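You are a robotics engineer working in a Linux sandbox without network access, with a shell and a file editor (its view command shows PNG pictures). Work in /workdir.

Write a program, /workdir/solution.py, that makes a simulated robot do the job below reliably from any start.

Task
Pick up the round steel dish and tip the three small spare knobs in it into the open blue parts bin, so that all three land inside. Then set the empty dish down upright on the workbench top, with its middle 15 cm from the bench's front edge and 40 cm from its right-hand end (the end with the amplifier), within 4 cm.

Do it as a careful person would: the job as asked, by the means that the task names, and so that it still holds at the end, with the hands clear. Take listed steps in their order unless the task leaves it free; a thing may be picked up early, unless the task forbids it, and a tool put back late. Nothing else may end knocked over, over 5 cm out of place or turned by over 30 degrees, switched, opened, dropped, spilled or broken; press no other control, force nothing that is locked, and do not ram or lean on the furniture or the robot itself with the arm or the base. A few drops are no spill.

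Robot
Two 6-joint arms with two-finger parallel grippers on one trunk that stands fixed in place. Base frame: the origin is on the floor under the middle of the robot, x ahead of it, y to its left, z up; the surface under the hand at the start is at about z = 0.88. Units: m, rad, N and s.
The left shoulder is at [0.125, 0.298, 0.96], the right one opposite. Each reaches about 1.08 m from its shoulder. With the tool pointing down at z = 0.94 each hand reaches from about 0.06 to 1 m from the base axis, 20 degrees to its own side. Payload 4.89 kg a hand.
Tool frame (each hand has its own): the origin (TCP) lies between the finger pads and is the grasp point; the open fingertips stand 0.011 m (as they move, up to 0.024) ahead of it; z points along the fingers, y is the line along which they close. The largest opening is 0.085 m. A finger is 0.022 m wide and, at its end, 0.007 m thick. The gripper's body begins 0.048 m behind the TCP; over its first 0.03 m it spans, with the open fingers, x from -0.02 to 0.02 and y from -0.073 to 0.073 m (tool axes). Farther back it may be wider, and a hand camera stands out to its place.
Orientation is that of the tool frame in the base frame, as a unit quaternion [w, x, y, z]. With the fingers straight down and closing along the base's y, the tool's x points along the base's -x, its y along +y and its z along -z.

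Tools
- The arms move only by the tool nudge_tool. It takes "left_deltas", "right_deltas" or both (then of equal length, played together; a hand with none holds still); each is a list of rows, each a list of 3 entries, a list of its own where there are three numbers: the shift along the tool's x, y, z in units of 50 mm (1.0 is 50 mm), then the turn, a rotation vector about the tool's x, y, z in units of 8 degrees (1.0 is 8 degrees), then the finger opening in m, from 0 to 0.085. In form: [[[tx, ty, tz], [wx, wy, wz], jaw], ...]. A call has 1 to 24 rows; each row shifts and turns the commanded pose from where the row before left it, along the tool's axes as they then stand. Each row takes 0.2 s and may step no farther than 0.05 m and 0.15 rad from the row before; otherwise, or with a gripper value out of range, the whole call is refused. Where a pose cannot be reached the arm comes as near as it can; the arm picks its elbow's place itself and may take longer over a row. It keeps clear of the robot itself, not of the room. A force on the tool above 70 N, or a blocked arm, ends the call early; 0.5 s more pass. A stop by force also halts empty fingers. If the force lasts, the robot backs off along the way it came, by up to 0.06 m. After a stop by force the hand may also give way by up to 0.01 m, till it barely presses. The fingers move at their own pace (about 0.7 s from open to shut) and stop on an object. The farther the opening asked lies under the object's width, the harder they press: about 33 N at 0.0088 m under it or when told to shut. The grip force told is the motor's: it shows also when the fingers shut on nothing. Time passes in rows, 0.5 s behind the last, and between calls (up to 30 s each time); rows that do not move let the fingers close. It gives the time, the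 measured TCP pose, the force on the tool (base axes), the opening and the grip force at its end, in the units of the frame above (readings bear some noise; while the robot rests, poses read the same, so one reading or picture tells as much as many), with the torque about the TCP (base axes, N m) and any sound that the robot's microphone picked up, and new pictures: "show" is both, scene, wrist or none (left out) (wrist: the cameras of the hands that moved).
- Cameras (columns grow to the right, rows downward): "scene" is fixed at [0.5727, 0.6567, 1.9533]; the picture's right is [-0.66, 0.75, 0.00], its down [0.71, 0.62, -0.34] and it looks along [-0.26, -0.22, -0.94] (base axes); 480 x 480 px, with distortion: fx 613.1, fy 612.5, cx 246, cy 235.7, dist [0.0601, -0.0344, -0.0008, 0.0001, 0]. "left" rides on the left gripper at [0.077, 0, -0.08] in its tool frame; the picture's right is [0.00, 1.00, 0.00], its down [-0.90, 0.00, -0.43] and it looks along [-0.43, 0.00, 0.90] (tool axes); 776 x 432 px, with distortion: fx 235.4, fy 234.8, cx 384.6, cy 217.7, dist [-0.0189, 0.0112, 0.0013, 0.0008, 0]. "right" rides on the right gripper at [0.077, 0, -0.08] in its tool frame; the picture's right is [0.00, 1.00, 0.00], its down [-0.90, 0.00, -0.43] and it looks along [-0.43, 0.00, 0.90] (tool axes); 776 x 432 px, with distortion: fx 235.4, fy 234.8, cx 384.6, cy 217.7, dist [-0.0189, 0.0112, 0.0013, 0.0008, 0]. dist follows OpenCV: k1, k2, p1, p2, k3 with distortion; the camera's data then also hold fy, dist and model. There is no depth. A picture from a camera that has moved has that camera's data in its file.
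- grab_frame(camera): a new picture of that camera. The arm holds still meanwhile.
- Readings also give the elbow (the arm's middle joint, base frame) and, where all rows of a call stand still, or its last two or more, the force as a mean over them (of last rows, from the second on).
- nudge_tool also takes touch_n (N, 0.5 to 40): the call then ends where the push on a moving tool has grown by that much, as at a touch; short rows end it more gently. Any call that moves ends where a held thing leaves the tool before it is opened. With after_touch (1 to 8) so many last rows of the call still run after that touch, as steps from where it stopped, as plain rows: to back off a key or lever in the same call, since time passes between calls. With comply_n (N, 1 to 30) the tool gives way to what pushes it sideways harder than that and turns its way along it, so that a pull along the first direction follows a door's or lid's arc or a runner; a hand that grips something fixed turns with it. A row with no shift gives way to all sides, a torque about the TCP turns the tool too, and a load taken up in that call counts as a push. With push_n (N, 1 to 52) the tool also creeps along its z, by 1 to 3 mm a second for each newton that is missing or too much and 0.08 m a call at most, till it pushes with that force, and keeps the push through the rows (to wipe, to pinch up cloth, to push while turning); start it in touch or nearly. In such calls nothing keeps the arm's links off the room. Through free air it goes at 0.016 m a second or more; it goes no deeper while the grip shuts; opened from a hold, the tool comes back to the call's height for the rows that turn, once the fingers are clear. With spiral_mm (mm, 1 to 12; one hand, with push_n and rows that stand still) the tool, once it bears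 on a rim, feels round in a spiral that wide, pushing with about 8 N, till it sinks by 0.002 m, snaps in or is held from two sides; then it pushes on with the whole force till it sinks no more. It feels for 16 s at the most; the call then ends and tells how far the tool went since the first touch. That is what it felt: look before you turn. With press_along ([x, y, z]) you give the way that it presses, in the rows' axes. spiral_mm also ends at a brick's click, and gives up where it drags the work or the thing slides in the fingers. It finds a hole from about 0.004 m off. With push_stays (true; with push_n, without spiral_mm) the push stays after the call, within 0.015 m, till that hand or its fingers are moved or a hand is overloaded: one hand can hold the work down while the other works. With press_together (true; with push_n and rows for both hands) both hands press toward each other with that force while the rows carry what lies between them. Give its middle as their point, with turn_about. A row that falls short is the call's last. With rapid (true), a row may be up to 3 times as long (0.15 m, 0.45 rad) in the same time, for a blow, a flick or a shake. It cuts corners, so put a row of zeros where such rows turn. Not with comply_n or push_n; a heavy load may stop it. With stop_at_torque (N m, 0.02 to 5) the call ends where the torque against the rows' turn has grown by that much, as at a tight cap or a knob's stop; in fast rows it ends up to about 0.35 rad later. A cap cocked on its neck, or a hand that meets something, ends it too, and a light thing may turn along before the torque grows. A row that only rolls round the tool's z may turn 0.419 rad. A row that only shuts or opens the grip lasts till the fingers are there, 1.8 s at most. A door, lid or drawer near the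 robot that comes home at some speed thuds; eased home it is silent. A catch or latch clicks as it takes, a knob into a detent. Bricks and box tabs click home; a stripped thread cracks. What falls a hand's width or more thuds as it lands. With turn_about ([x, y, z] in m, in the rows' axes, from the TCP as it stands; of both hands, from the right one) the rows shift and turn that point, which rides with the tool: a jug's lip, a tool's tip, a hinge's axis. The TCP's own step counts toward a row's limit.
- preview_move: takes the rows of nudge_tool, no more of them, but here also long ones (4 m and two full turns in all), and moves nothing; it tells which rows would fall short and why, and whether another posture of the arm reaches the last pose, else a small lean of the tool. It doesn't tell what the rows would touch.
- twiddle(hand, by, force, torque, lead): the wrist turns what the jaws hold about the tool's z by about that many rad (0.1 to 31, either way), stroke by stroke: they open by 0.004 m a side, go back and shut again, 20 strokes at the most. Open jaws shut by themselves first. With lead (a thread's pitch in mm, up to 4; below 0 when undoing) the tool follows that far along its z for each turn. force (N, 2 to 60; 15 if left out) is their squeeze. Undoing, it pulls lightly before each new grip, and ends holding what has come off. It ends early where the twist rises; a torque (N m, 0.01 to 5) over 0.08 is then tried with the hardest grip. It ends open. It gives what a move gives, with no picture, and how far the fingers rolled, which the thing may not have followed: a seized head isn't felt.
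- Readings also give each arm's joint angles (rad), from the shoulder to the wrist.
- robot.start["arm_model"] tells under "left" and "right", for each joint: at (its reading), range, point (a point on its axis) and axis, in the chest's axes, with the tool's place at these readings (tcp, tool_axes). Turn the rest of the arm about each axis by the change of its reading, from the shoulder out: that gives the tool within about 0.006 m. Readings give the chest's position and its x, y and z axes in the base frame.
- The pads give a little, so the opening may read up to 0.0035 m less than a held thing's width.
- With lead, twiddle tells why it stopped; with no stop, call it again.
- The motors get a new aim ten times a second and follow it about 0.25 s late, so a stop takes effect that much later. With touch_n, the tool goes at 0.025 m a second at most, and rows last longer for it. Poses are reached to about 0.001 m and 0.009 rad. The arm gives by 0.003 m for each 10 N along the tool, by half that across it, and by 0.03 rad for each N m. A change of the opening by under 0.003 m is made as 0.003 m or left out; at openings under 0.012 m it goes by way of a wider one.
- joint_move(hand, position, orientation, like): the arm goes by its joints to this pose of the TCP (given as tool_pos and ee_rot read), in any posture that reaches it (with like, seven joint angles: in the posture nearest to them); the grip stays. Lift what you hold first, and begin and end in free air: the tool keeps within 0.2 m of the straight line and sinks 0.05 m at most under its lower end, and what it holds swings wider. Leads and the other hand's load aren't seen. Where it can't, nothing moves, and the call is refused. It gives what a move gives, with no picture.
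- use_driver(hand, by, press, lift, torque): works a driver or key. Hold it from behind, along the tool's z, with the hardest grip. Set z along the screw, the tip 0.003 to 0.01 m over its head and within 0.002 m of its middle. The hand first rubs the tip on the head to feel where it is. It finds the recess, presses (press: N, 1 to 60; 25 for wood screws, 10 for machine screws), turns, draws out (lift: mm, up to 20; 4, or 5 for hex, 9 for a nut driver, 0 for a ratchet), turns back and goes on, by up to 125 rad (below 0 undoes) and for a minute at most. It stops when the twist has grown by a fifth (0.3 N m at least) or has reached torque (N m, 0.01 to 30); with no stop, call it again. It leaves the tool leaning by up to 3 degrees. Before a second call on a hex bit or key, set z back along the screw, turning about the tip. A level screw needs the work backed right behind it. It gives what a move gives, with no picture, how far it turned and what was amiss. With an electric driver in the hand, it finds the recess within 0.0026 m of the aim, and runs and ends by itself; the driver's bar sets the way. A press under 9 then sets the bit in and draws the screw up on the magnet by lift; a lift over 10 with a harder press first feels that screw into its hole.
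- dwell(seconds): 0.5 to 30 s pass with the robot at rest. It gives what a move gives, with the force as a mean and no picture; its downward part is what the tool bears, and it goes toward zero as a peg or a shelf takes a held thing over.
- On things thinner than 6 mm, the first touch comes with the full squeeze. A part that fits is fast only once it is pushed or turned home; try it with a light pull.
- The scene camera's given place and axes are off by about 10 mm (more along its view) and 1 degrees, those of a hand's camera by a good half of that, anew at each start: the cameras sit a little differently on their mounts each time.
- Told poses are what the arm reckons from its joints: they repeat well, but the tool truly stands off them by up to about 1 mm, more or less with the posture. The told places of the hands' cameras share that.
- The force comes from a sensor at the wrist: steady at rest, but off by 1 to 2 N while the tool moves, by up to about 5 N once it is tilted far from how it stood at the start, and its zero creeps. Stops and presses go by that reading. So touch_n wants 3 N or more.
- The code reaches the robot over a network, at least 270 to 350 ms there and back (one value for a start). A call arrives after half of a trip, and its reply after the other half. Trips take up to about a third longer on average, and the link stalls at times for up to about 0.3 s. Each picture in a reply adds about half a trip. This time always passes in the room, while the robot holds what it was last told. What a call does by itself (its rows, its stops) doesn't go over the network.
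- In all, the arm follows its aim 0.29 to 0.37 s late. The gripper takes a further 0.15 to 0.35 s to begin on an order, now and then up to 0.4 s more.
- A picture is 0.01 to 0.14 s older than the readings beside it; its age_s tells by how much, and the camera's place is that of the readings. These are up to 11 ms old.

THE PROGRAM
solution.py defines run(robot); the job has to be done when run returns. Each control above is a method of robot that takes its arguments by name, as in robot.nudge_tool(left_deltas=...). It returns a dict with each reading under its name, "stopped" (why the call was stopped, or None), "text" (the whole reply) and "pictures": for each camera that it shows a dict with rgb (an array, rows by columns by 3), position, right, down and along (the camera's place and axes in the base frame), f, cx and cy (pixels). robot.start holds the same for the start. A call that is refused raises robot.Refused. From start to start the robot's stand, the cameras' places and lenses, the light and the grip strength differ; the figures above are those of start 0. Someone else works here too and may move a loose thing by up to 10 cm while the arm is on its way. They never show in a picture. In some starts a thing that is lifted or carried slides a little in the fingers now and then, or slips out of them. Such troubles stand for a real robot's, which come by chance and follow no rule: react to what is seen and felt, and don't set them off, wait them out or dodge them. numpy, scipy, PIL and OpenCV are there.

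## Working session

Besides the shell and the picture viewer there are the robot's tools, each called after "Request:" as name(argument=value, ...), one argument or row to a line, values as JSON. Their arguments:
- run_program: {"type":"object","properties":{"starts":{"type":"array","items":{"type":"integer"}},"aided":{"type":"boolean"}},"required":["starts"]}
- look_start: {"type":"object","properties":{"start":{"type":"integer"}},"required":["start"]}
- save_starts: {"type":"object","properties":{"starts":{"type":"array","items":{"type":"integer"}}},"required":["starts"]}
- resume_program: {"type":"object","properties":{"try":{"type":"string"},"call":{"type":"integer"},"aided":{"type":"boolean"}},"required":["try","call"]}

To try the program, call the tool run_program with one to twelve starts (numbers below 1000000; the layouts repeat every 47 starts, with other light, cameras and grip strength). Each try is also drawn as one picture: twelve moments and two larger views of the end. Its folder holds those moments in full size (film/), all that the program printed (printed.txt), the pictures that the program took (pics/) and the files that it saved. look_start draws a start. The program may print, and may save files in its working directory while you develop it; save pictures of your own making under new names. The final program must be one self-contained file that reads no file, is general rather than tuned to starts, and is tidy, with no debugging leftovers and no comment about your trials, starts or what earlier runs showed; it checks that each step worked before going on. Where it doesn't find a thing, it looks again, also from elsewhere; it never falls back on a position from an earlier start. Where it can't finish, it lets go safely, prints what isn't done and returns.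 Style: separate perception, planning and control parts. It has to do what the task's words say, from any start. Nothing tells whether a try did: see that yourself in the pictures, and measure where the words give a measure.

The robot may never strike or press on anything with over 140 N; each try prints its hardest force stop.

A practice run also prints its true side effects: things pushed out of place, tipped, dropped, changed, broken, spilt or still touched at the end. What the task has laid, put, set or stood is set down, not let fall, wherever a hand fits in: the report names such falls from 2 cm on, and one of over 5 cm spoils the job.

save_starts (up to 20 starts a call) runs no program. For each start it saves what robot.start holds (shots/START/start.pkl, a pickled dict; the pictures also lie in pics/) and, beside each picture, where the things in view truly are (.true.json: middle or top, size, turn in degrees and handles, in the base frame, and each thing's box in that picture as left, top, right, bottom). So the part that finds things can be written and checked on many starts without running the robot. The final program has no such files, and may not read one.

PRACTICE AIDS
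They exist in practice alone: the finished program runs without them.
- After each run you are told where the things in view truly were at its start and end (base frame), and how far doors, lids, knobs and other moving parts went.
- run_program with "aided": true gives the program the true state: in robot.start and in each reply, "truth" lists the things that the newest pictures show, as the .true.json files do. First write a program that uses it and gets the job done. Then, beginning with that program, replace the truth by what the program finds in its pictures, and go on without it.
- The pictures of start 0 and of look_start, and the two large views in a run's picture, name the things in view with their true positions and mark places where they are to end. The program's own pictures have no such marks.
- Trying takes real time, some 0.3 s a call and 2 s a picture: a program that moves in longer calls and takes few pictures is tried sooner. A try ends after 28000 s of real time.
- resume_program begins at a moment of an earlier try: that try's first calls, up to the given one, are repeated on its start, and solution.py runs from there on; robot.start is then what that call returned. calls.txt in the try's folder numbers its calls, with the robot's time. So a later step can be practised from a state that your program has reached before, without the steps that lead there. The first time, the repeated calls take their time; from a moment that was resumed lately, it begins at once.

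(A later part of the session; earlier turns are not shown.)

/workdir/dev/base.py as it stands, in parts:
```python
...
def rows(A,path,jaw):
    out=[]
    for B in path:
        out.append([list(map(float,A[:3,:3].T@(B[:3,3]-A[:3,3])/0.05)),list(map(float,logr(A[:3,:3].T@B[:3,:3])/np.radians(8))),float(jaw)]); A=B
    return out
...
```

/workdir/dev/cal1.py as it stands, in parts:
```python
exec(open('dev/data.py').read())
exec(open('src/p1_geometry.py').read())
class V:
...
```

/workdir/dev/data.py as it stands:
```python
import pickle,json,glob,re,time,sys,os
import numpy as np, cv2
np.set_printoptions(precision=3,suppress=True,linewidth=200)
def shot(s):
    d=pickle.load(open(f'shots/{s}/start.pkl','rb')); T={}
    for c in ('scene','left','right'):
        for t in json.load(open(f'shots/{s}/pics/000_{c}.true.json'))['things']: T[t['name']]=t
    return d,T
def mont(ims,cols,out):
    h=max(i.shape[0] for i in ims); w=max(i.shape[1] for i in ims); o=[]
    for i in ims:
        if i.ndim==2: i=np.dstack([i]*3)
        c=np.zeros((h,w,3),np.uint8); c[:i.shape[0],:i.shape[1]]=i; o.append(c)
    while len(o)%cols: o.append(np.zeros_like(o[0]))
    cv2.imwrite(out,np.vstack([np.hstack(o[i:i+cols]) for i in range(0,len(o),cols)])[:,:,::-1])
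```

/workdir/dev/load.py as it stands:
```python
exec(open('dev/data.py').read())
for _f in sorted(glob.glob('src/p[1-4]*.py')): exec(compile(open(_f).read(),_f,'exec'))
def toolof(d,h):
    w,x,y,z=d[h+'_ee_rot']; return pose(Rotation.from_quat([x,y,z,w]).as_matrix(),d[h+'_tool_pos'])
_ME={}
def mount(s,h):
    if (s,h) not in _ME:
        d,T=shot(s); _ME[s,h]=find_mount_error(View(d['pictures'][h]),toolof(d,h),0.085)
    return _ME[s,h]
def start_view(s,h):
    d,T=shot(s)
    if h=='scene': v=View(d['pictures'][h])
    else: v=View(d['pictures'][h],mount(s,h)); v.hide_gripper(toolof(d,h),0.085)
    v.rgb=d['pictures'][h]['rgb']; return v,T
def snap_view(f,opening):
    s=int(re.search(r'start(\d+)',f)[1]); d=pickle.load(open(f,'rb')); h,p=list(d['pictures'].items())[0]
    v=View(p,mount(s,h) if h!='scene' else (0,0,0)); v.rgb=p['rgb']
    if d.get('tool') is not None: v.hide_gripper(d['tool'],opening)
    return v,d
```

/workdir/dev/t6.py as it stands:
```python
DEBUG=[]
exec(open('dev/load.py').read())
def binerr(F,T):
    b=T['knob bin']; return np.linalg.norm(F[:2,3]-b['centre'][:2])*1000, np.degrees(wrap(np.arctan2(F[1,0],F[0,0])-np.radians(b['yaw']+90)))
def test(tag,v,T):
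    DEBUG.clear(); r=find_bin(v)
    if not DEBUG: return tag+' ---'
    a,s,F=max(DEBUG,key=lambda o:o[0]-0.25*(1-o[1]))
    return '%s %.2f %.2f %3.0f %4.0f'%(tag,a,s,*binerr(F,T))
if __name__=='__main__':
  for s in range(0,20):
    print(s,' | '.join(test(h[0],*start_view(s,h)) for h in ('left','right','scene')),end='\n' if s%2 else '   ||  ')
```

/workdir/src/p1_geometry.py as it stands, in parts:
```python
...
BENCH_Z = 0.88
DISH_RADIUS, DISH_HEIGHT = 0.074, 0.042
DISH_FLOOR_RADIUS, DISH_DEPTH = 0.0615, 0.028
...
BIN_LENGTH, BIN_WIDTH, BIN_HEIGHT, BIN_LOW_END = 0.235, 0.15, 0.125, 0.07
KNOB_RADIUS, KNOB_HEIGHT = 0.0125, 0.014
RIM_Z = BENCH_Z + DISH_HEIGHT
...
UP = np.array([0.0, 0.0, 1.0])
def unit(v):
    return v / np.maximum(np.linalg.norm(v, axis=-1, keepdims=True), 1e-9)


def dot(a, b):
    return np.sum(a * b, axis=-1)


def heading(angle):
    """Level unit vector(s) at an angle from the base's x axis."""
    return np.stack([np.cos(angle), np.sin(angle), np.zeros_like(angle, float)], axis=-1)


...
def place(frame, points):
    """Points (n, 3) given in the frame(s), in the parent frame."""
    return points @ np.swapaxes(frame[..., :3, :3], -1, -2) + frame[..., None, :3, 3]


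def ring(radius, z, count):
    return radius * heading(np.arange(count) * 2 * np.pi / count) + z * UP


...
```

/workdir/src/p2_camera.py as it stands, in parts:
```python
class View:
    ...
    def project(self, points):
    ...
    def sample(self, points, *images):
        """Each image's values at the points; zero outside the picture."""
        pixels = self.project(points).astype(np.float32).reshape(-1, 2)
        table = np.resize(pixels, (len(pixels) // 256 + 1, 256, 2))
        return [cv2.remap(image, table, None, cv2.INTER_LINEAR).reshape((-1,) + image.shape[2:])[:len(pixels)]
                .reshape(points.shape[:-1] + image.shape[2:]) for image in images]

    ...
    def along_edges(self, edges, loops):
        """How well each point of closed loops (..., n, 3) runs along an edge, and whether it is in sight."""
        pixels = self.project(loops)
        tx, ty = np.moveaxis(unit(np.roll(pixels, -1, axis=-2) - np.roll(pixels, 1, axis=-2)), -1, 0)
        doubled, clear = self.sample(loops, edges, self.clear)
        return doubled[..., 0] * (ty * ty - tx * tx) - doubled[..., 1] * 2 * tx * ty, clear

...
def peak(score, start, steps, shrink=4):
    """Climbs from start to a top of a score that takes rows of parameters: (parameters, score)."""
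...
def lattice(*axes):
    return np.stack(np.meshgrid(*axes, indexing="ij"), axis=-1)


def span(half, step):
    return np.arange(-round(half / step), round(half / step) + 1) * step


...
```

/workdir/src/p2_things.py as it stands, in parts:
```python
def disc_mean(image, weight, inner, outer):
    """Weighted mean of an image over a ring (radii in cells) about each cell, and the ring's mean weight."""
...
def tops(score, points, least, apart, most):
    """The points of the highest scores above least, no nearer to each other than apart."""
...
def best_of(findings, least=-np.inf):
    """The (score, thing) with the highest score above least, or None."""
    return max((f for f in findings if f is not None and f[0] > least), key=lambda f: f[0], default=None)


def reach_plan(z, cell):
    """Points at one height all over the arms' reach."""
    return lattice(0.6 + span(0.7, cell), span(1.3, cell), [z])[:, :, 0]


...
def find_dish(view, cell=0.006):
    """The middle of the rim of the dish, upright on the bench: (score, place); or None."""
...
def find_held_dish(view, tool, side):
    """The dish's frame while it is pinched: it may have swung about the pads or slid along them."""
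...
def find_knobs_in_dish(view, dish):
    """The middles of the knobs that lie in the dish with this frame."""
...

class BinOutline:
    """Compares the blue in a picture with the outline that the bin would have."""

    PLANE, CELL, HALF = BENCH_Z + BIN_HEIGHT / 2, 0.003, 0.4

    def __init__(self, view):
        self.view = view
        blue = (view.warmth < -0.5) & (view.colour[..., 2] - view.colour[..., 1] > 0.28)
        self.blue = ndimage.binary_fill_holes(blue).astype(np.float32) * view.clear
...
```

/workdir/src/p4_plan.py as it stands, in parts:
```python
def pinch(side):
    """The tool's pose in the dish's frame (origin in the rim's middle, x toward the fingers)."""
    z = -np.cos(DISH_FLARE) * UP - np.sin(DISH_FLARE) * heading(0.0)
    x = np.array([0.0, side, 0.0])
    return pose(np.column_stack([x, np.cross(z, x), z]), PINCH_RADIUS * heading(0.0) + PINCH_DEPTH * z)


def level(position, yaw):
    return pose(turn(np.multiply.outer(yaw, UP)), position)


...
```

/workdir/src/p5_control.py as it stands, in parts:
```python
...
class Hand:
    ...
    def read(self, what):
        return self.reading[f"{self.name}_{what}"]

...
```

View /workdir/dev/a.png

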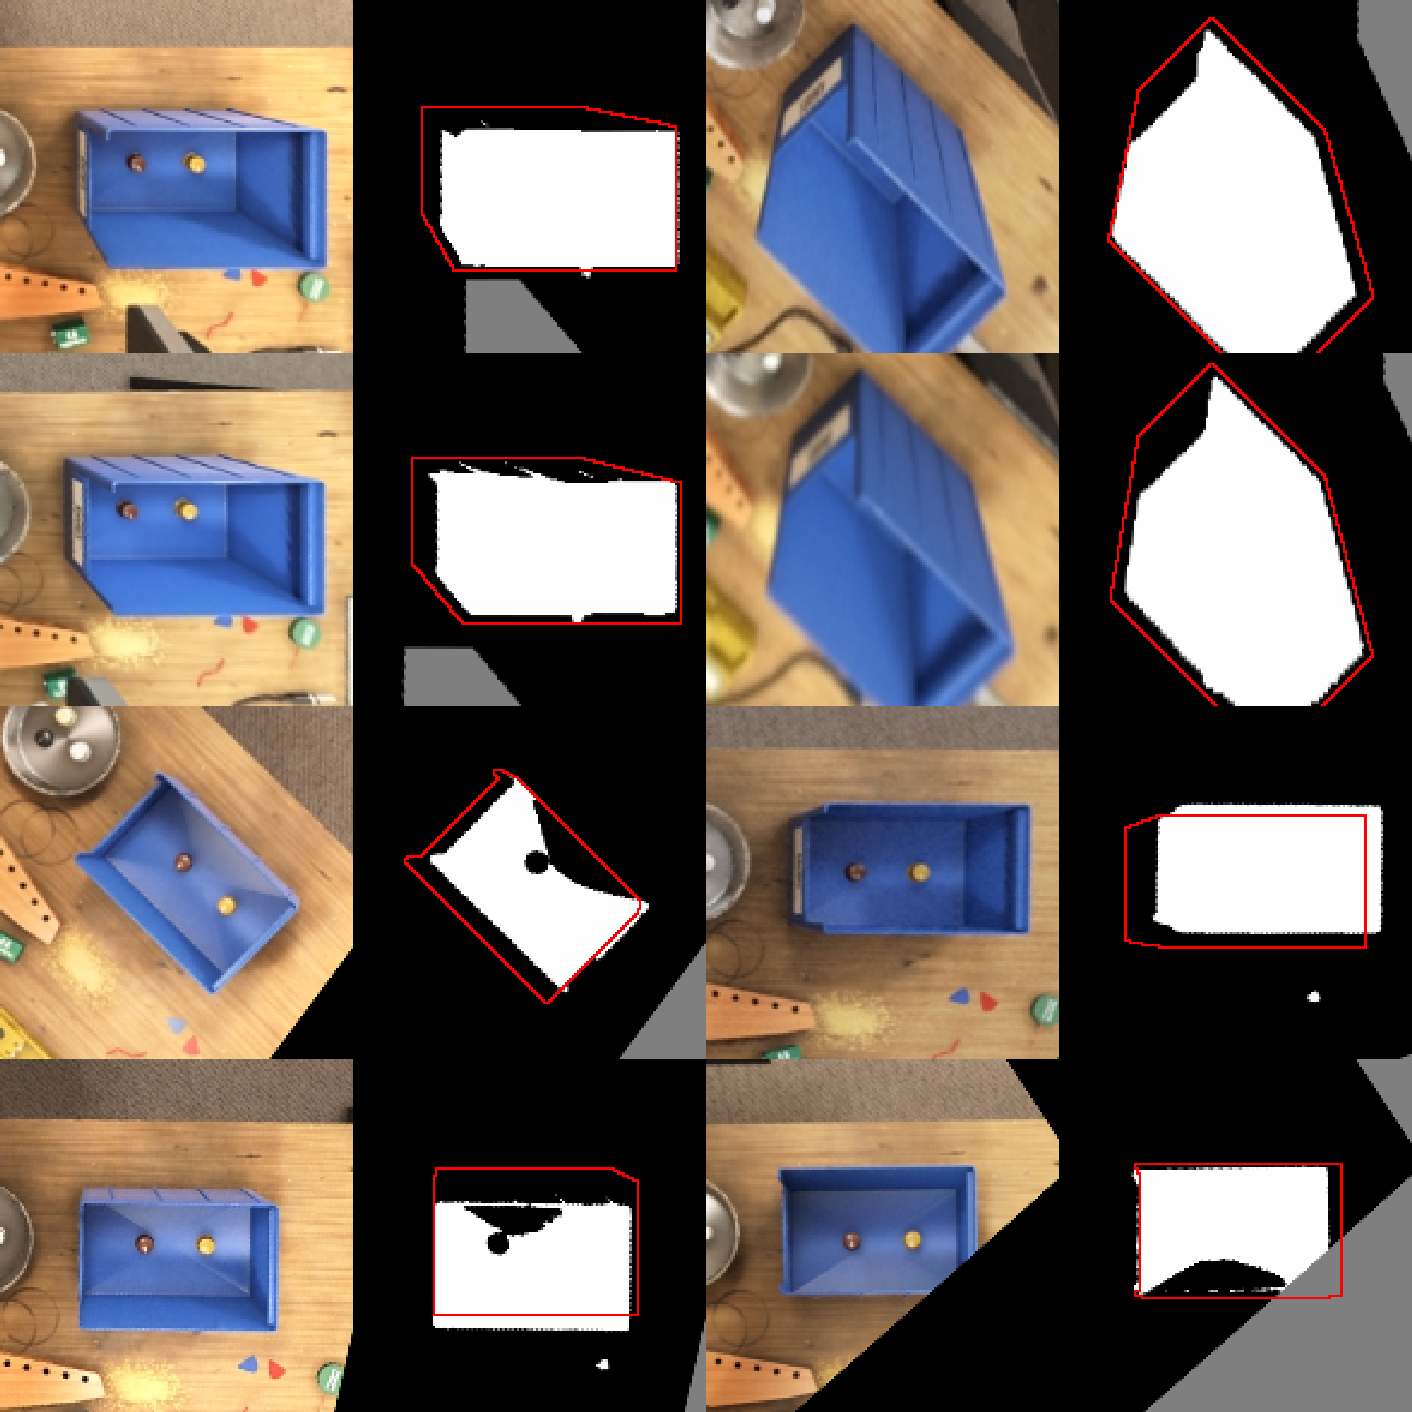

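```bash
cd /workdir; python - <<'EOF'
exec(open('dev/t6.py').read().split("if __name__")[0])
ims=[]
for f,o in [('runs/007_start0/01_pre.pkl',.03),('runs/007_start0/02_shut.pkl',.003),('runs/007_start0/09_end.pkl',.03)]:
    v,d=snap_view(f,o); b=d['TR']['knob bin']; F=level(np.array([*b['centre'][:2],0.88]),np.radians(b['yaw']+90))
    g=lattice(np.arange(.14,-.0201,-.0005),span(.1,.0005)); P=np.stack([0*g[...,0]-.1165,-g[...,1],g[...,0]],-1)
    im=v.sample(place(F,P),v.rgb)[0].copy(); im[::40]=(0,255,0); im[:,::40]=(0,255,0); ims.append(im)
mont(ims,3,'dev/a.png')
EOF
```

```text
(no output)
```

View /workdir/dev/a.png

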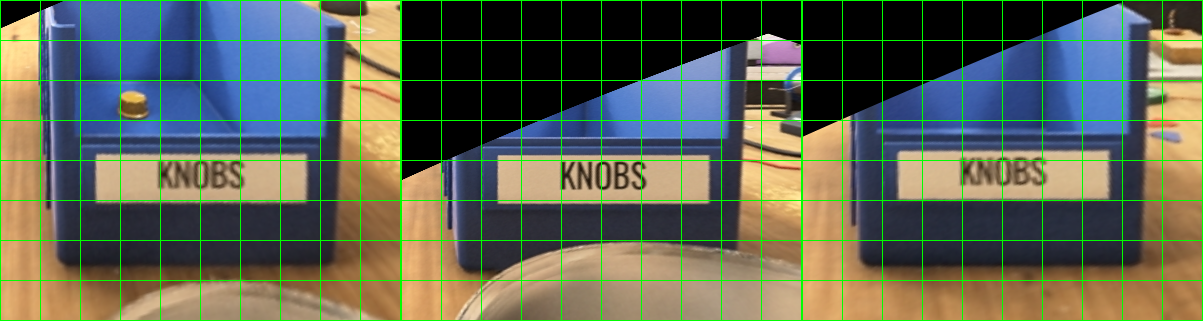

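```bash
cd /workdir; python - <<'EOF'
s=open('src/p2_things.py').read()
a=s.index("class BinOutline")
s=s[:a]+'''def bin_faces():
    """The bin's floor and walls as quadrilaterals in its own frame."""
    corners = np.array([[-1, -1, 0], [1, -1, 0], [1, 1, 0], [-1, 1, 0]])
    foot = corners * [BIN_LENGTH / 2 - 0.005, BIN_WIDTH / 2 - 0.005, 0]
    brim = corners * [BIN_LENGTH / 2 - 0.001, BIN_WIDTH / 2 - 0.002, 0] + BIN_HEIGHT * UP
    low = foot + (brim - foot) * BIN_LOW_END / BIN_HEIGHT
    walls = [[foot[i], foot[i + 1], brim[i + 1], brim[i]] for i in range(3)]
    return np.array([foot, *walls, [foot[3], foot[0], low[0], low[3]]])


def blueness(view):
    return view.colour[..., 2] - view.colour[..., :2].max(axis=-1)


class BinOutline:
    """Compares the blue in a picture, round a place, with the outline that the bin would have."""

    PLANE, CELL, HALF = BENCH_Z + BIN_HEIGHT / 2, 0.003, 0.4
    FACES = bin_faces()
    LABEL = np.array([[-0.116, -0.053, 0.039], [-0.116, 0.053, 0.039], [-0.116, 0.053, 0.063],
                      [-0.116, -0.053, 0.063]])

    def __init__(self, view, middle):
        self.camera, self.middle = view.position, np.array([*middle[:2], self.PLANE])
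        axis = span(self.HALF, self.CELL)
        blue, clear = view.sample(self.middle + lattice(axis, axis, [0.0])[:, :, 0], blueness(view), view.clear)
        self.evidence = np.clip((blue - 0.06) / 0.06, -1, 1) * clear

    def _covered(self, frame):
        def draw(face, value):
            rays = place(frame, face) - self.camera
            hits = self.camera + rays * (self.PLANE - self.camera[2]) / np.minimum(rays[:, 2:], -0.01)
            cells = (hits - self.middle)[:, 1::-1] / self.CELL + len(mask) // 2
            cv2.fillConvexPoly(mask, np.round(cells * 16).astype(np.int32), value, shift=4)

        mask = np.zeros_like(self.evidence)
        for face in self.FACES:
            draw(face, 1)
        if dot(self.camera - frame[:3, 3], frame[:3, 0]) < -BIN_LENGTH / 2:
            draw(self.LABEL, 0)
        return mask

    def fit(self, frame, shrink=5):
        """The frame near this one that takes in the most blue and the least else: (score, frame)."""
        def frames(rows):
            return level(np.insert(rows[:, :2], 2, BENCH_Z, 1), rows[:, 2])

        best, score = peak(lambda rows: np.array([np.vdot(self._covered(f), self.evidence) for f in frames(rows)]),
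                           [*frame[:2, 3], np.arctan2(frame[1, 0], frame[0, 0])], [0.016, 0.016, 0.16], shrink)
        return score, frames(best[None])[0]

    def agreement(self, frame):
        """How far the two outlines overlap, and how much of the bin is in sight; both from 0 to 1."""
        covered, blue = self._covered(frame) > 0, self.evidence > 0
        near, seen = ndimage.binary_dilation(covered, iterations=10), self.evidence != 0
        return ((blue & covered).sum() / max(((blue & near) | (covered & seen)).sum(), 1),
                (covered & seen).sum() / max(covered.sum(), 1))


def find_bin(view, cell=0.008):
    """The blue bin's frame (x from its low end to its high end): (score, frame); or None."""
    points = reach_plan(BinOutline.PLANE, cell)
    blue, = view.sample(points, (blueness(view) > 0.3) * view.clear)
    share, _ = disc_mean(blue, np.ones_like(blue), 0, 0.13 / cell)
    for middle in tops(share, points, 0.2, 0.3, 1):
        outline = BinOutline(view, middle)
        _, rough = best_of(outline.fit(level(middle, yaw), shrink=2) for yaw in np.radians(np.arange(0, 360, 45)))
        _, frame = best_of(outline.fit(rough @ level(np.zeros(3), yaw)) for yaw in (0.0, np.pi))
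        overlap, in_sight = outline.agreement(frame)
        DEBUG.append((overlap,in_sight,frame))
        return best_of([(overlap - 0.25 * (1 - in_sight), frame)], 0.75)
'''
open('src/p2_things.py','w').write(s)
EOF
sed -i 's/range(0,20)/range(0,30)/' dev/t6.py; time python dev/t6.py
```

```text
0 l 0.94 1.00   4    0 | r 0.91 0.53   3   -1 | s 0.96 0.95   9    1   ||  1 l 0.91 0.35   8    0 | r --- | s 0.97 1.00  14   -1
2 l 0.96 0.96   5   -1 | r --- | s 0.96 0.99  14    0   ||  3 l 0.95 1.00   4    0 | r 0.87 0.24  19   -0 | s 0.94 1.00  10   -0
4 l 0.95 1.00   9   -1 | r 0.92 0.34   5   -1 | s 0.96 1.00  19    0   ||  5 l 0.95 0.92   6    0 | r 0.93 0.61  15   -0 | s 0.96 0.94  15    0
6 l 0.95 0.62   3    0 | r 0.94 0.52  18   -2 | s 0.96 1.00  30    0   ||  7 l 0.96 1.00  15    0 | r --- | s 0.95 1.00  15    0
8 l 0.93 1.00  13   -1 | r --- | s 0.96 1.00   7   -0   ||  9 l 0.91 0.33   6    0 | r --- | s 0.97 0.97  15    0
10 l 0.96 0.97   7    0 | r 0.90 0.30   9    0 | s 0.90 1.00  28    0   ||  11 l 0.96 0.88   5    1 | r 0.93 0.76  14   -0 | s 0.95 1.00  14    1
12 l 0.96 0.95   5    0 | r --- | s 0.95 0.96  16    1   ||  13 l 0.94 1.00   4    0 | r 0.90 0.52  18    0 | s 0.96 0.94  13    0
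14 l 0.96 0.93  13    1 | r --- | s 0.93 1.00   6   -0   ||  15 l 0.96 0.94  11    0 | r 0.89 0.44   8   -1 | s 0.95 1.00  25   -1
16 l 0.94 1.00   3   -1 | r --- | s 0.96 1.00  14   -0   ||  17 l --- | r 0.92 0.19  13   -5 | s 0.97 1.00  21    1
18 l 0.95 1.00   9   -1 | r 0.88 0.36  15   -1 | s 0.95 1.00   4    0   ||  19 l 0.96 1.00   1   -0 | r 0.92 0.32   1    0 | s 0.95 1.00  13   -1
20 l 0.94 0.97   4   -0 | r 0.93 0.77   5   -0 | s 0.96 0.96   8    0   ||  21 l --- | r --- | s 0.95 1.00   9    0
22 l 0.95 0.76   8  179 | r --- | s 0.94 1.00  10   -1   ||  23 l 0.96 1.00   1    0 | r 0.92 0.30  11    0 | s 0.96 1.00  16   -0
24 l 0.97 1.00   4    0 | r --- | s 0.96 1.00  27   -1   ||  25 l 0.92 0.49   4   -0 | r --- | s 0.95 1.00  17   -1
26 l 0.95 0.95  10   -0 | r 0.91 0.50  18   -1 | s 0.94 1.00  22    0   ||  27 l 0.94 0.77   7   -2 | r --- | s 0.95 1.00  20   -1
28 l 0.96 0.95   0    0 | r --- | s 0.97 1.00  12    0   ||  29 l 0.92 1.00  15   -0 | r --- | s 0.97 1.00   3    0
real	0m44.727s
user	0m37.537s
sys	0m7.224s
```

```bash
cd /workdir; cat >> src/p2_things.py <<'EOF'


def find_knobs_in_bin(view, frame, cell=0.0015):
    """The middles of the knobs that lie in the bin, as spots on its floor that aren't blue."""
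    spots = lattice(span(BIN_LENGTH / 2 - 0.006, cell), span(BIN_WIDTH / 2 - 0.006, cell), [KNOB_HEIGHT])[:, :, 0]
    points = place(frame, spots)
    blue, clear = view.sample(points, blueness(view), view.clear)
    clear[place(np.linalg.inv(frame), view.position[None])[0, 0] < -BIN_LENGTH / 2 - 0.03] *= 1
    other = (blue < 0.15).astype(np.float32)
    share, seen = disc_mean(other, clear, 0, 0.007 / cell)
    depth = ndimage.distance_transform_edt(np.pad(other * (clear > 0.5), 1))[1:-1, 1:-1] * cell
    DEBUG[:] = [blue, depth]
    return tops(depth, points, 0.004, 0.019, 12)
EOF
cat > dev/t7.py <<'EOF'
DEBUG=[]
exec(open('dev/load.py').read())
for run in sorted(glob.glob('runs/007*')):
  for f in sorted(glob.glob(run+'/*.pkl')):
    tag=f.split('_')[-1][:-4]
    if tag in ('park','drop','brink'): continue
    held=tag not in ('pre','end')
    v,d=snap_view(f,0.003 if held else 0.03)
    if d['tool'] is None: continue
    T=d['TR']; c=np.array(T['steel parts dish']['centre']); t=time.time()
    if held:
        side=1 if (np.linalg.inv(d['tool'])@np.r_[c,1])[1]*np.linalg.inv(pinch(1))[1,3]>0 else -1
        r=find_held_dish(v,d['tool'],side)
    else: r=find_dish(v); r=r and (r[0],level(r[1],0.))
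    if r is None: print(f,'none'); continue
    sc,F=r; e=place(F,np.array([[0,0,-.021]]))[0]-c; dt=time.time()-t
    k=find_knobs_in_dish(v,F); S,sp=DEBUG; pk=tops(S,np.c_[sp,S*1e-3],-1,0.022,4)
    kt=np.array([T[n+' spare knob']['centre'] for n in ('white','black','cream')])
    print(f[14:-4],'%.2f'%sc,(e*1000).round(),'tilt %.0f/%.0f'%(np.degrees(np.arccos(F[2,2])),T['steel parts dish']['tilt']),'%.1fs'%dt,[round(p[3]*1000,2) for p in pk],[int(1000*np.linalg.norm(kt-p,axis=1).min()) for p in k])
EOF
python dev/t7.py | sed 's/np.float64//g'
```

```text
0/01_pre 0.60 [0. 4. 0.] tilt 0/0 0.3s [(0.77), (0.69), (0.56), (0.37)] [7, 7, 7]
0/02_shut 0.80 [ 1.  1. -0.] tilt 2/0 0.3s [(0.8), (0.62), (0.55), (0.41)] [7, 6, 6]
0/03_lift 0.76 [ 0.  1. -1.] tilt 0/1 0.3s [(0.77), (0.61), (0.53), (0.43)] [7, 6, 6]
0/04_stage 0.79 [-0.  2. -0.] tilt 1/1 0.3s [(0.76), (0.56), (0.51), (0.33)] [7, 6, 6]
0/06_tipped 0.79 [-0.  0. -2.] tilt 101/101 0.4s [(0.29), (0.28), (0.24), (0.23)] []
0/07_back 0.78 [-1.  1.  1.] tilt 2/3 0.3s [(0.33), (0.28), (0.18), (0.17)] [164]
0/08_hover 0.66 [1. 0. 0.] tilt 2/3 0.3s [(0.29), (0.26), (0.25), (0.22)] []
0/09_end 0.66 [-0.  1.  0.] tilt 0/0 0.2s [(0.24), (0.21), (0.21), (0.18)] []
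1/01_pre 0.77 [-1.  2.  0.] tilt 0/0 0.3s [(0.8), (0.78), (0.53), (0.34)] [7, 7, 7]
1/02_shut 0.75 [ 0. -1. -1.] tilt 1/0 0.3s [(0.8), (0.79), (0.56), (0.36)] [6, 4, 6]
1/03_lift 0.63 [ 0. -1. -1.] tilt 0/0 0.3s [(0.79), (0.76), (0.52), (0.37)] [6, 4, 5]
1/04_stage 0.67 [ 0. -1. -1.] tilt 1/0 0.3s [(0.71), (0.62), (0.6), (0.29)] [5, 6, 6]
1/06_tipped 0.75 [-0. -1.  2.] tilt 104/103 0.4s [(0.22), (0.21), (0.2), (0.17)] []
1/07_back 0.66 [ 0. -0. -1.] tilt 1/0 0.3s [(0.31), (0.27), (0.22), (0.21)] [174]
1/08_hover 0.71 [ 1. -0. -1.] tilt 1/0 0.3s [(0.36), (0.24), (0.19), (0.19)] [412]
1/09_end 0.72 [-1.  2.  0.] tilt 0/0 0.2s [(0.31), (0.17), (0.16), (0.16)] [409]
2/01_pre 0.78 [-0.  0.  0.] tilt 0/0 0.2s [(0.78), (0.77), (0.56), (0.37)] [7, 7, 7]
2/02_shut 0.74 [ 0. -1. -1.] tilt 1/0 0.3s [(0.79), (0.76), (0.52), (0.36)] [5, 6, 6]
2/03_lift 0.66 [ 1.  0. -2.] tilt 1/1 0.3s [(0.8), (0.79), (0.53), (0.39)] [5, 5, 5]
2/04_stage 0.65 [-0. -0. -1.] tilt 1/1 0.3s [(0.74), (0.69), (0.59), (0.31)] [5, 5, 5]
2/06_tipped 0.67 [ 3. -1.  1.] tilt 102/102 0.3s [(0.24), (0.18), (0.17), (0.17)] []
2/07_back 0.64 [ 1. -1. -1.] tilt 1/1 0.3s [(0.32), (0.26), (0.25), (0.25)] [183]
2/08_hover 0.72 [ 0. -0. -1.] tilt 1/1 0.3s [(0.37), (0.22), (0.21), (0.2)] [361]
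2/09_end 0.72 [-2.  2.  0.] tilt 0/0 0.2s [(0.35), (0.16), (0.16), (0.15)] [359]
4/01_pre 0.64 [ 1. -4.  0.] tilt 0/0 0.2s [(0.8), (0.75), (0.51), (0.32)] [7, 7, 7]
4/02_shut 0.69 [-0. -0.  1.] tilt 1/0 0.3s [(0.77), (0.69), (0.54), (0.36)] [7, 7, 7]
4/03_lift 0.66 [-0. -2. -0.] tilt 1/0 0.3s [(0.7), (0.68), (0.48), (0.35)] [7, 6, 7]
4/04_stage 0.63 [ 1. -2. -1.] tilt 2/0 0.3s [(0.74), (0.65), (0.57), (0.31)] [5, 7, 7]
4/06_tipped 0.74 [ 1. -0. -1.] tilt 103/103 0.3s [(0.31), (0.23), (0.22), (0.18)] [193]
4/07_back 0.64 [-1. -0.  1.] tilt 0/0 0.3s [(0.28), (0.25), (0.25), (0.24)] []
4/10_pre 0.66 [ 1. -2.  0.] tilt 0/0 0.2s [(0.32), (0.19), (0.18), (0.18)] [299]
4/11_shut 0.69 [ 0. -2. -1.] tilt 1/1 0.3s [(0.32), (0.21), (0.19), (0.19)] [297]
4/12_lift 0.70 [-0. -2.  0.] tilt 1/1 0.3s [(0.33), (0.26), (0.25), (0.24)] [338]
4/13_hover 0.66 [-0. -2.  0.] tilt 2/1 0.3s [(0.32), (0.25), (0.22), (0.22)] [417]
4/14_end 0.61 [-0. -3.  0.] tilt 0/0 0.2s [(0.31), (0.16), (0.15), (0.14)] [414]
```

```bash
cd /workdir; cat > dev/t8.py <<'EOF'
DEBUG=[]
exec(open('dev/load.py').read())
cases=[]
for run in sorted(glob.glob('runs/007*')):
  for f in sorted(glob.glob(run+'/*.pkl')):
    tag=f.split('_')[-1][:-4]
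    if tag in ('park','drop','brink'): continue
    held=tag not in ('pre','end')
    v,d=snap_view(f,0.003 if held else 0.03)
    if d['tool'] is None: continue
    T=d['TR']; c=np.array(T['steel parts dish']['centre'])
    if held:
        side=1 if (np.linalg.inv(d['tool'])@np.r_[c,1])[1]*np.linalg.inv(pinch(1))[1,3]>0 else -1
        r=find_held_dish(v,d['tool'],side)
    else: r=find_dish(v); r=r and (r[0],level(r[1],0.))
    cases.append((v,r[1],int(f[16:18])<5))
def variant(view,dish,mode):
    spots = lattice(span(0.054, 0.0015), span(0.054, 0.0015), [KNOB_HEIGHT - DISH_DEPTH]).reshape(-1, 3)
    spots = spots[np.linalg.norm(spots[:, :2], axis=1) < DISH_FLOOR_RADIUS - 0.008]
    edges = view.edges(1.0)
    if 'm' in mode:
        for loop in (ring(DISH_RADIUS,0,90),ring(DISH_RADIUS-.003,0,90),ring(DISH_FLOOR_RADIUS,-DISH_DEPTH,90)):
            cv2.polylines(edges,[np.round(view.project(place(dish,loop))).astype(np.int32)],True,(0,0),7)
    eye=place(np.linalg.inv(dish),view.position[None])[0]
    sc=[]
    for radius in (0.010,0.0112,KNOB_RADIUS):
        R=ring(radius,0,24)
        fit, seen = view.along_edges(edges, place(dish, spots[:, None] + R))
        if 'b' in mode:
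            fb,sb=view.along_edges(edges, place(dish, spots[:, None] + ring(radius+.001,-KNOB_HEIGHT+.001,24)))
            near=unit((eye-spots)[:,:2])@unit(R[:,:2]).T>0
            fit=np.where(near,np.maximum(fit,fb) if 'x' in mode else fb,fit)
        if 's' in mode:
            f6=np.sort((fit.reshape(-1,6,4).mean(-1)),axis=-1); sc.append(f6[:,1:4].mean(-1))
        else: sc.append(fit.sum(axis=-1) / np.maximum(seen.sum(axis=-1), 18))
    S=np.max(sc,0); return [p[3]*1000 for p in tops(S,np.c_[spots,S*1e-3],-1,0.022,4)]
for mode in ('','m','s','b','bx','ms','mb','mbx','bs','bxs','mbxs'):
    R=np.array([variant(v,F,mode) for v,F,_ in cases]); full=np.array([c[2] for c in cases])
    print(mode,'true min %.2f  4th max %.2f  empty max %.2f'%(R[full,2].min(),R[full,3].max(),R[~full,0].max()))
EOF
python dev/t8.py
```

```text
 true min 0.48  4th max 0.43  empty max 0.37
m true min 0.47  4th max 0.36  empty max 0.25
s true min 0.43  4th max 0.42  empty max 0.29
b true min 0.52  4th max 0.59  empty max 0.56
bx true min 0.57  4th max 0.59  empty max 0.56
ms true min 0.41  4th max 0.34  empty max 0.23
mb true min 0.52  4th max 0.44  empty max 0.35
mbx true min 0.57  4th max 0.46  empty max 0.36
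bs true min 0.51  4th max 0.57  empty max 0.53
bxs true min 0.56  4th max 0.58  empty max 0.53
mbxs true min 0.56  4th max 0.38  empty max 0.34
```

```bash
cd /workdir; python - <<'EOF'
s=open('src/p2_things.py').read()
a=s.index("    edges = view.edges(1.0)\n    scores = []"); b=s.index("def bin_faces")
s=s[:a]+'''    edges = view.edges(1.0)
    for radius, z in [(DISH_RADIUS, 0), (DISH_RADIUS - 0.003, 0), (DISH_FLOOR_RADIUS, -DISH_DEPTH)]:
        own_edge = np.round(view.project(place(dish, ring(radius, z, 90)))).astype(np.int32)
        cv2.polylines(edges, [own_edge], True, (0, 0), max(3, round(1.2 / np.linalg.norm(dish[:3, 3] - view.position))))
    tops_of_knobs = np.array([spots[:, None] + ring(radius, 0, 24) for radius in (0.01, 0.0112, KNOB_RADIUS)])
    fit, seen = view.along_edges(edges, place(dish, tops_of_knobs))
    scores = (fit.sum(axis=-1) / np.maximum(seen.sum(axis=-1), 18)).max(axis=0)
    return tops(scores, place(dish, spots), 0.37, 0.022, KNOB_COUNT)


'''+s[b:]
s+='''

class Bench:
    """The bench top: its front right corner, the way along its front to the left, and the way inward."""

    def __init__(self, x, y, inward_angle):
        self.corner = np.array([x, y, BENCH_Z])
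        self.inward, self.along = heading(inward_angle), heading(inward_angle + np.pi / 2)

    def spot(self, from_right_end, from_front):
        return self.corner + from_right_end * self.along + from_front * self.inward

    def measure(self, point):
        return dot(point - self.corner, self.along), dot(point - self.corner, self.inward)


def find_bench(view, dish):
    """The bench's corner, from the two edges where its wood ends: (score, bench); or None."""
    def wood_edge(starts, inward, along, stations, gap):
        line = starts[:, None] + stations[:, None] * along[:, None]
        (inner, outer), clear = view.sample(np.array([line + gap * inward[:, None], line - gap * inward[:, None]]),
                                            view.warmth, view.clear)
        seen = clear.prod(axis=0)
        return (np.tanh((inner - outer) / 0.2) * seen).sum(axis=-1) / np.maximum(seen.sum(axis=-1), len(stations) / 2)

    def both_edges(rows, gap):
        corners = np.insert(rows[:, :2], 2, BENCH_Z, 1)
        inward, along = heading(rows[:, 2]), heading(rows[:, 2] + np.pi / 2)
        return np.array([wood_edge(corners, inward, along, np.linspace(0.02, 0.9, 80), gap),
                         wood_edge(corners, along, inward, np.linspace(0.02, 0.45, 40), gap)])

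    # The front edge passes between the dish and the robot.
    foot = np.append(dish[:2], BENCH_Z)
    angles, depths = lattice(np.radians(np.arange(-90, 90, 1.0)), np.arange(0.04, 0.5, 0.006)).reshape(-1, 2).T
    starts = foot - depths[:, None] * heading(angles)
    scores = wood_edge(starts, heading(angles), heading(angles + np.pi / 2), span(0.6, 0.025), 0.012)
    front = np.argmax(scores * (dot(starts, heading(angles)) > 0.1))
    corners = starts[front] - np.arange(0.1, 1.5, 0.005)[:, None] * heading(angles[front] + np.pi / 2)
    rows = np.c_[corners[:, :2], np.full(len(corners), angles[front])]
    best = rows[both_edges(rows, 0.012)[1].argmax()]
    for gap in (0.008, 0.004):
        best, _ = peak(lambda rows: both_edges(rows, gap).sum(axis=0), best, [0.004, 0.004, 0.008], shrink=3)
    return best_of([(both_edges(best[None], 0.008).min(), Bench(*best))], -0.6)
'''
open('src/p2_things.py','w').write(s)
s=open('src/p1_geometry.py').read()
s=s.replace("KNOB_RADIUS, KNOB_HEIGHT = 0.0125, 0.014","KNOB_RADIUS, KNOB_HEIGHT, KNOB_COUNT = 0.0125, 0.014, 3")
open('src/p1_geometry.py','w').write(s)
EOF
cat > dev/t9.py <<'EOF'
DEBUG=[]
exec(open('dev/load.py').read())
def truebench(T):
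    w=T['workbench top']; u=-heading(np.radians(w['yaw'])); v=np.cross(u,UP); c=np.array(w['top'])-0.72*u-0.435*v
    return Bench(c[0],c[1],np.arctan2(v[1],v[0]))
def test(tag,v,T):
    sc,b=find_bench(v,np.array(T['steel parts dish']['centre'])); tb=truebench(T)
    e=np.array(tb.measure(b.spot(.4,.15)))-[.4,.15]
    return '%s %.2f %4.0f %3.0f'%(tag,sc,*(e*1000))
if __name__=='__main__':
  for s in range(0,30):
    print('%2d'%s,' | '.join(test(h[0],*start_view(s,h)) for h in ('left','right','scene')),end='\n' if s%2 else '   ||  ')
  for f in sorted(glob.glob('runs/007*/*park.pkl')):
    v,d=snap_view(f,0.085); print(test(f[14:-4],v,d['TR']),end=' | ')
EOF
time python dev/t9.py
```

```text
 0 l 0.91    4 -11 | r 0.89  -13 -13 | s 0.25  -11  -5   ||   1 l 0.96   -7 -27 | r 0.95   -9 -13 | s 0.86   24 -41
 2 l 0.85   -6 -26 | r 0.86  -18 -15 | s 0.68  -14 -22   ||   3 l 0.95   -5 -20 | r 0.90  -16 -10 | s 0.09   -9 -13
 4 l 0.94  -19 -22 | r 0.95  -10 -11 | s 0.73    3 -26   ||   5 l 0.94    1 -15 | r 0.90  -19 -19 | s 0.86  -22   2
 6 l 0.95   -7 -24 | r 0.96  -17 -15 | s 0.37  -50 -43   ||   7 l 0.48   -8 -21 | r 0.94  -17 -12 | s 0.68  -10 -32
 8 l 0.90    7 -14 | r 0.89  -11 -16 | s 0.30  -28  -8   ||   9 l 0.95   -5 -25 | r 0.92  -10 -10 | s 0.44  -30  -9
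10 l 0.95  -13 -16 | r 0.90  -11 -17 | s 0.20  166 -33   ||  11 l 0.96  -11 -23 | r 0.96  -15 -17 | s 0.14   60   2
12 l 0.96  -15 -24 | r 0.94  -12 -12 | s 0.85    9 -12   ||  13 l 0.93   -6 -16 | r 0.90  -19 -12 | s 0.36   -5 -23
14 l 0.94  -14 -19 | r 0.92   -7  -8 | s 0.06  357  -2   ||  15 l 0.93   -5 -14 | r 0.91  -14 -18 | s 0.03  113   7
16 l 0.96   -4 -31 | r 0.95  -14 -15 | s 0.82   -7   9   ||  17 l 0.96  -24 -23 | r 0.96  -10  -4 | s 0.92   20 -14
18 l 0.95  -19 -17 | r 0.91  -16 -10 | s 0.87  -16  -3   ||  19 l 0.94  -11 -24 | r 0.96  -11  -3 | s 0.27  114 -16
20 l 0.94  -11 -10 | r 0.89  -17  -9 | s 0.88   -2  -6   ||  21 l 0.94  -16 -26 | r 0.92  -17  -5 | s 0.80   -8 -21
22 l 0.96  -10 -25 | r 0.94  -17 -16 | s 0.90  -16 -26   ||  23 l 0.93  -10  -9 | r 0.92   -9 -10 | s 0.35  138 -27
24 l 0.06  201 -26 | r 0.96   -5 -10 | s 0.35   -5 -43   ||  25 l 0.96  -13 -26 | r 0.91  -13 -15 | s 0.86  -20 -29
26 l 0.94  -10 -21 | r 0.93  -18 -16 | s 0.09    0 -24   ||  27 l 0.95  -11 -27 | r 0.94   -9 -17 | s 0.05  300 -22
28 l 0.77  -10 -22 | r 0.94  -18 -14 | s 0.90   29 -24   ||  29 l 0.94  -16 -22 | r 0.82  -15 -15 | s 0.53  -10 -15
0/00_park 0.81  -28 -12 | 1/00_park 0.81  -12 -10 | 2/00_park 0.77  -20  -8 | 4/00_park 0.78  -16  -8 | 
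real	0m35.317s
user	0m30.281s
sys	0m6.409s
```

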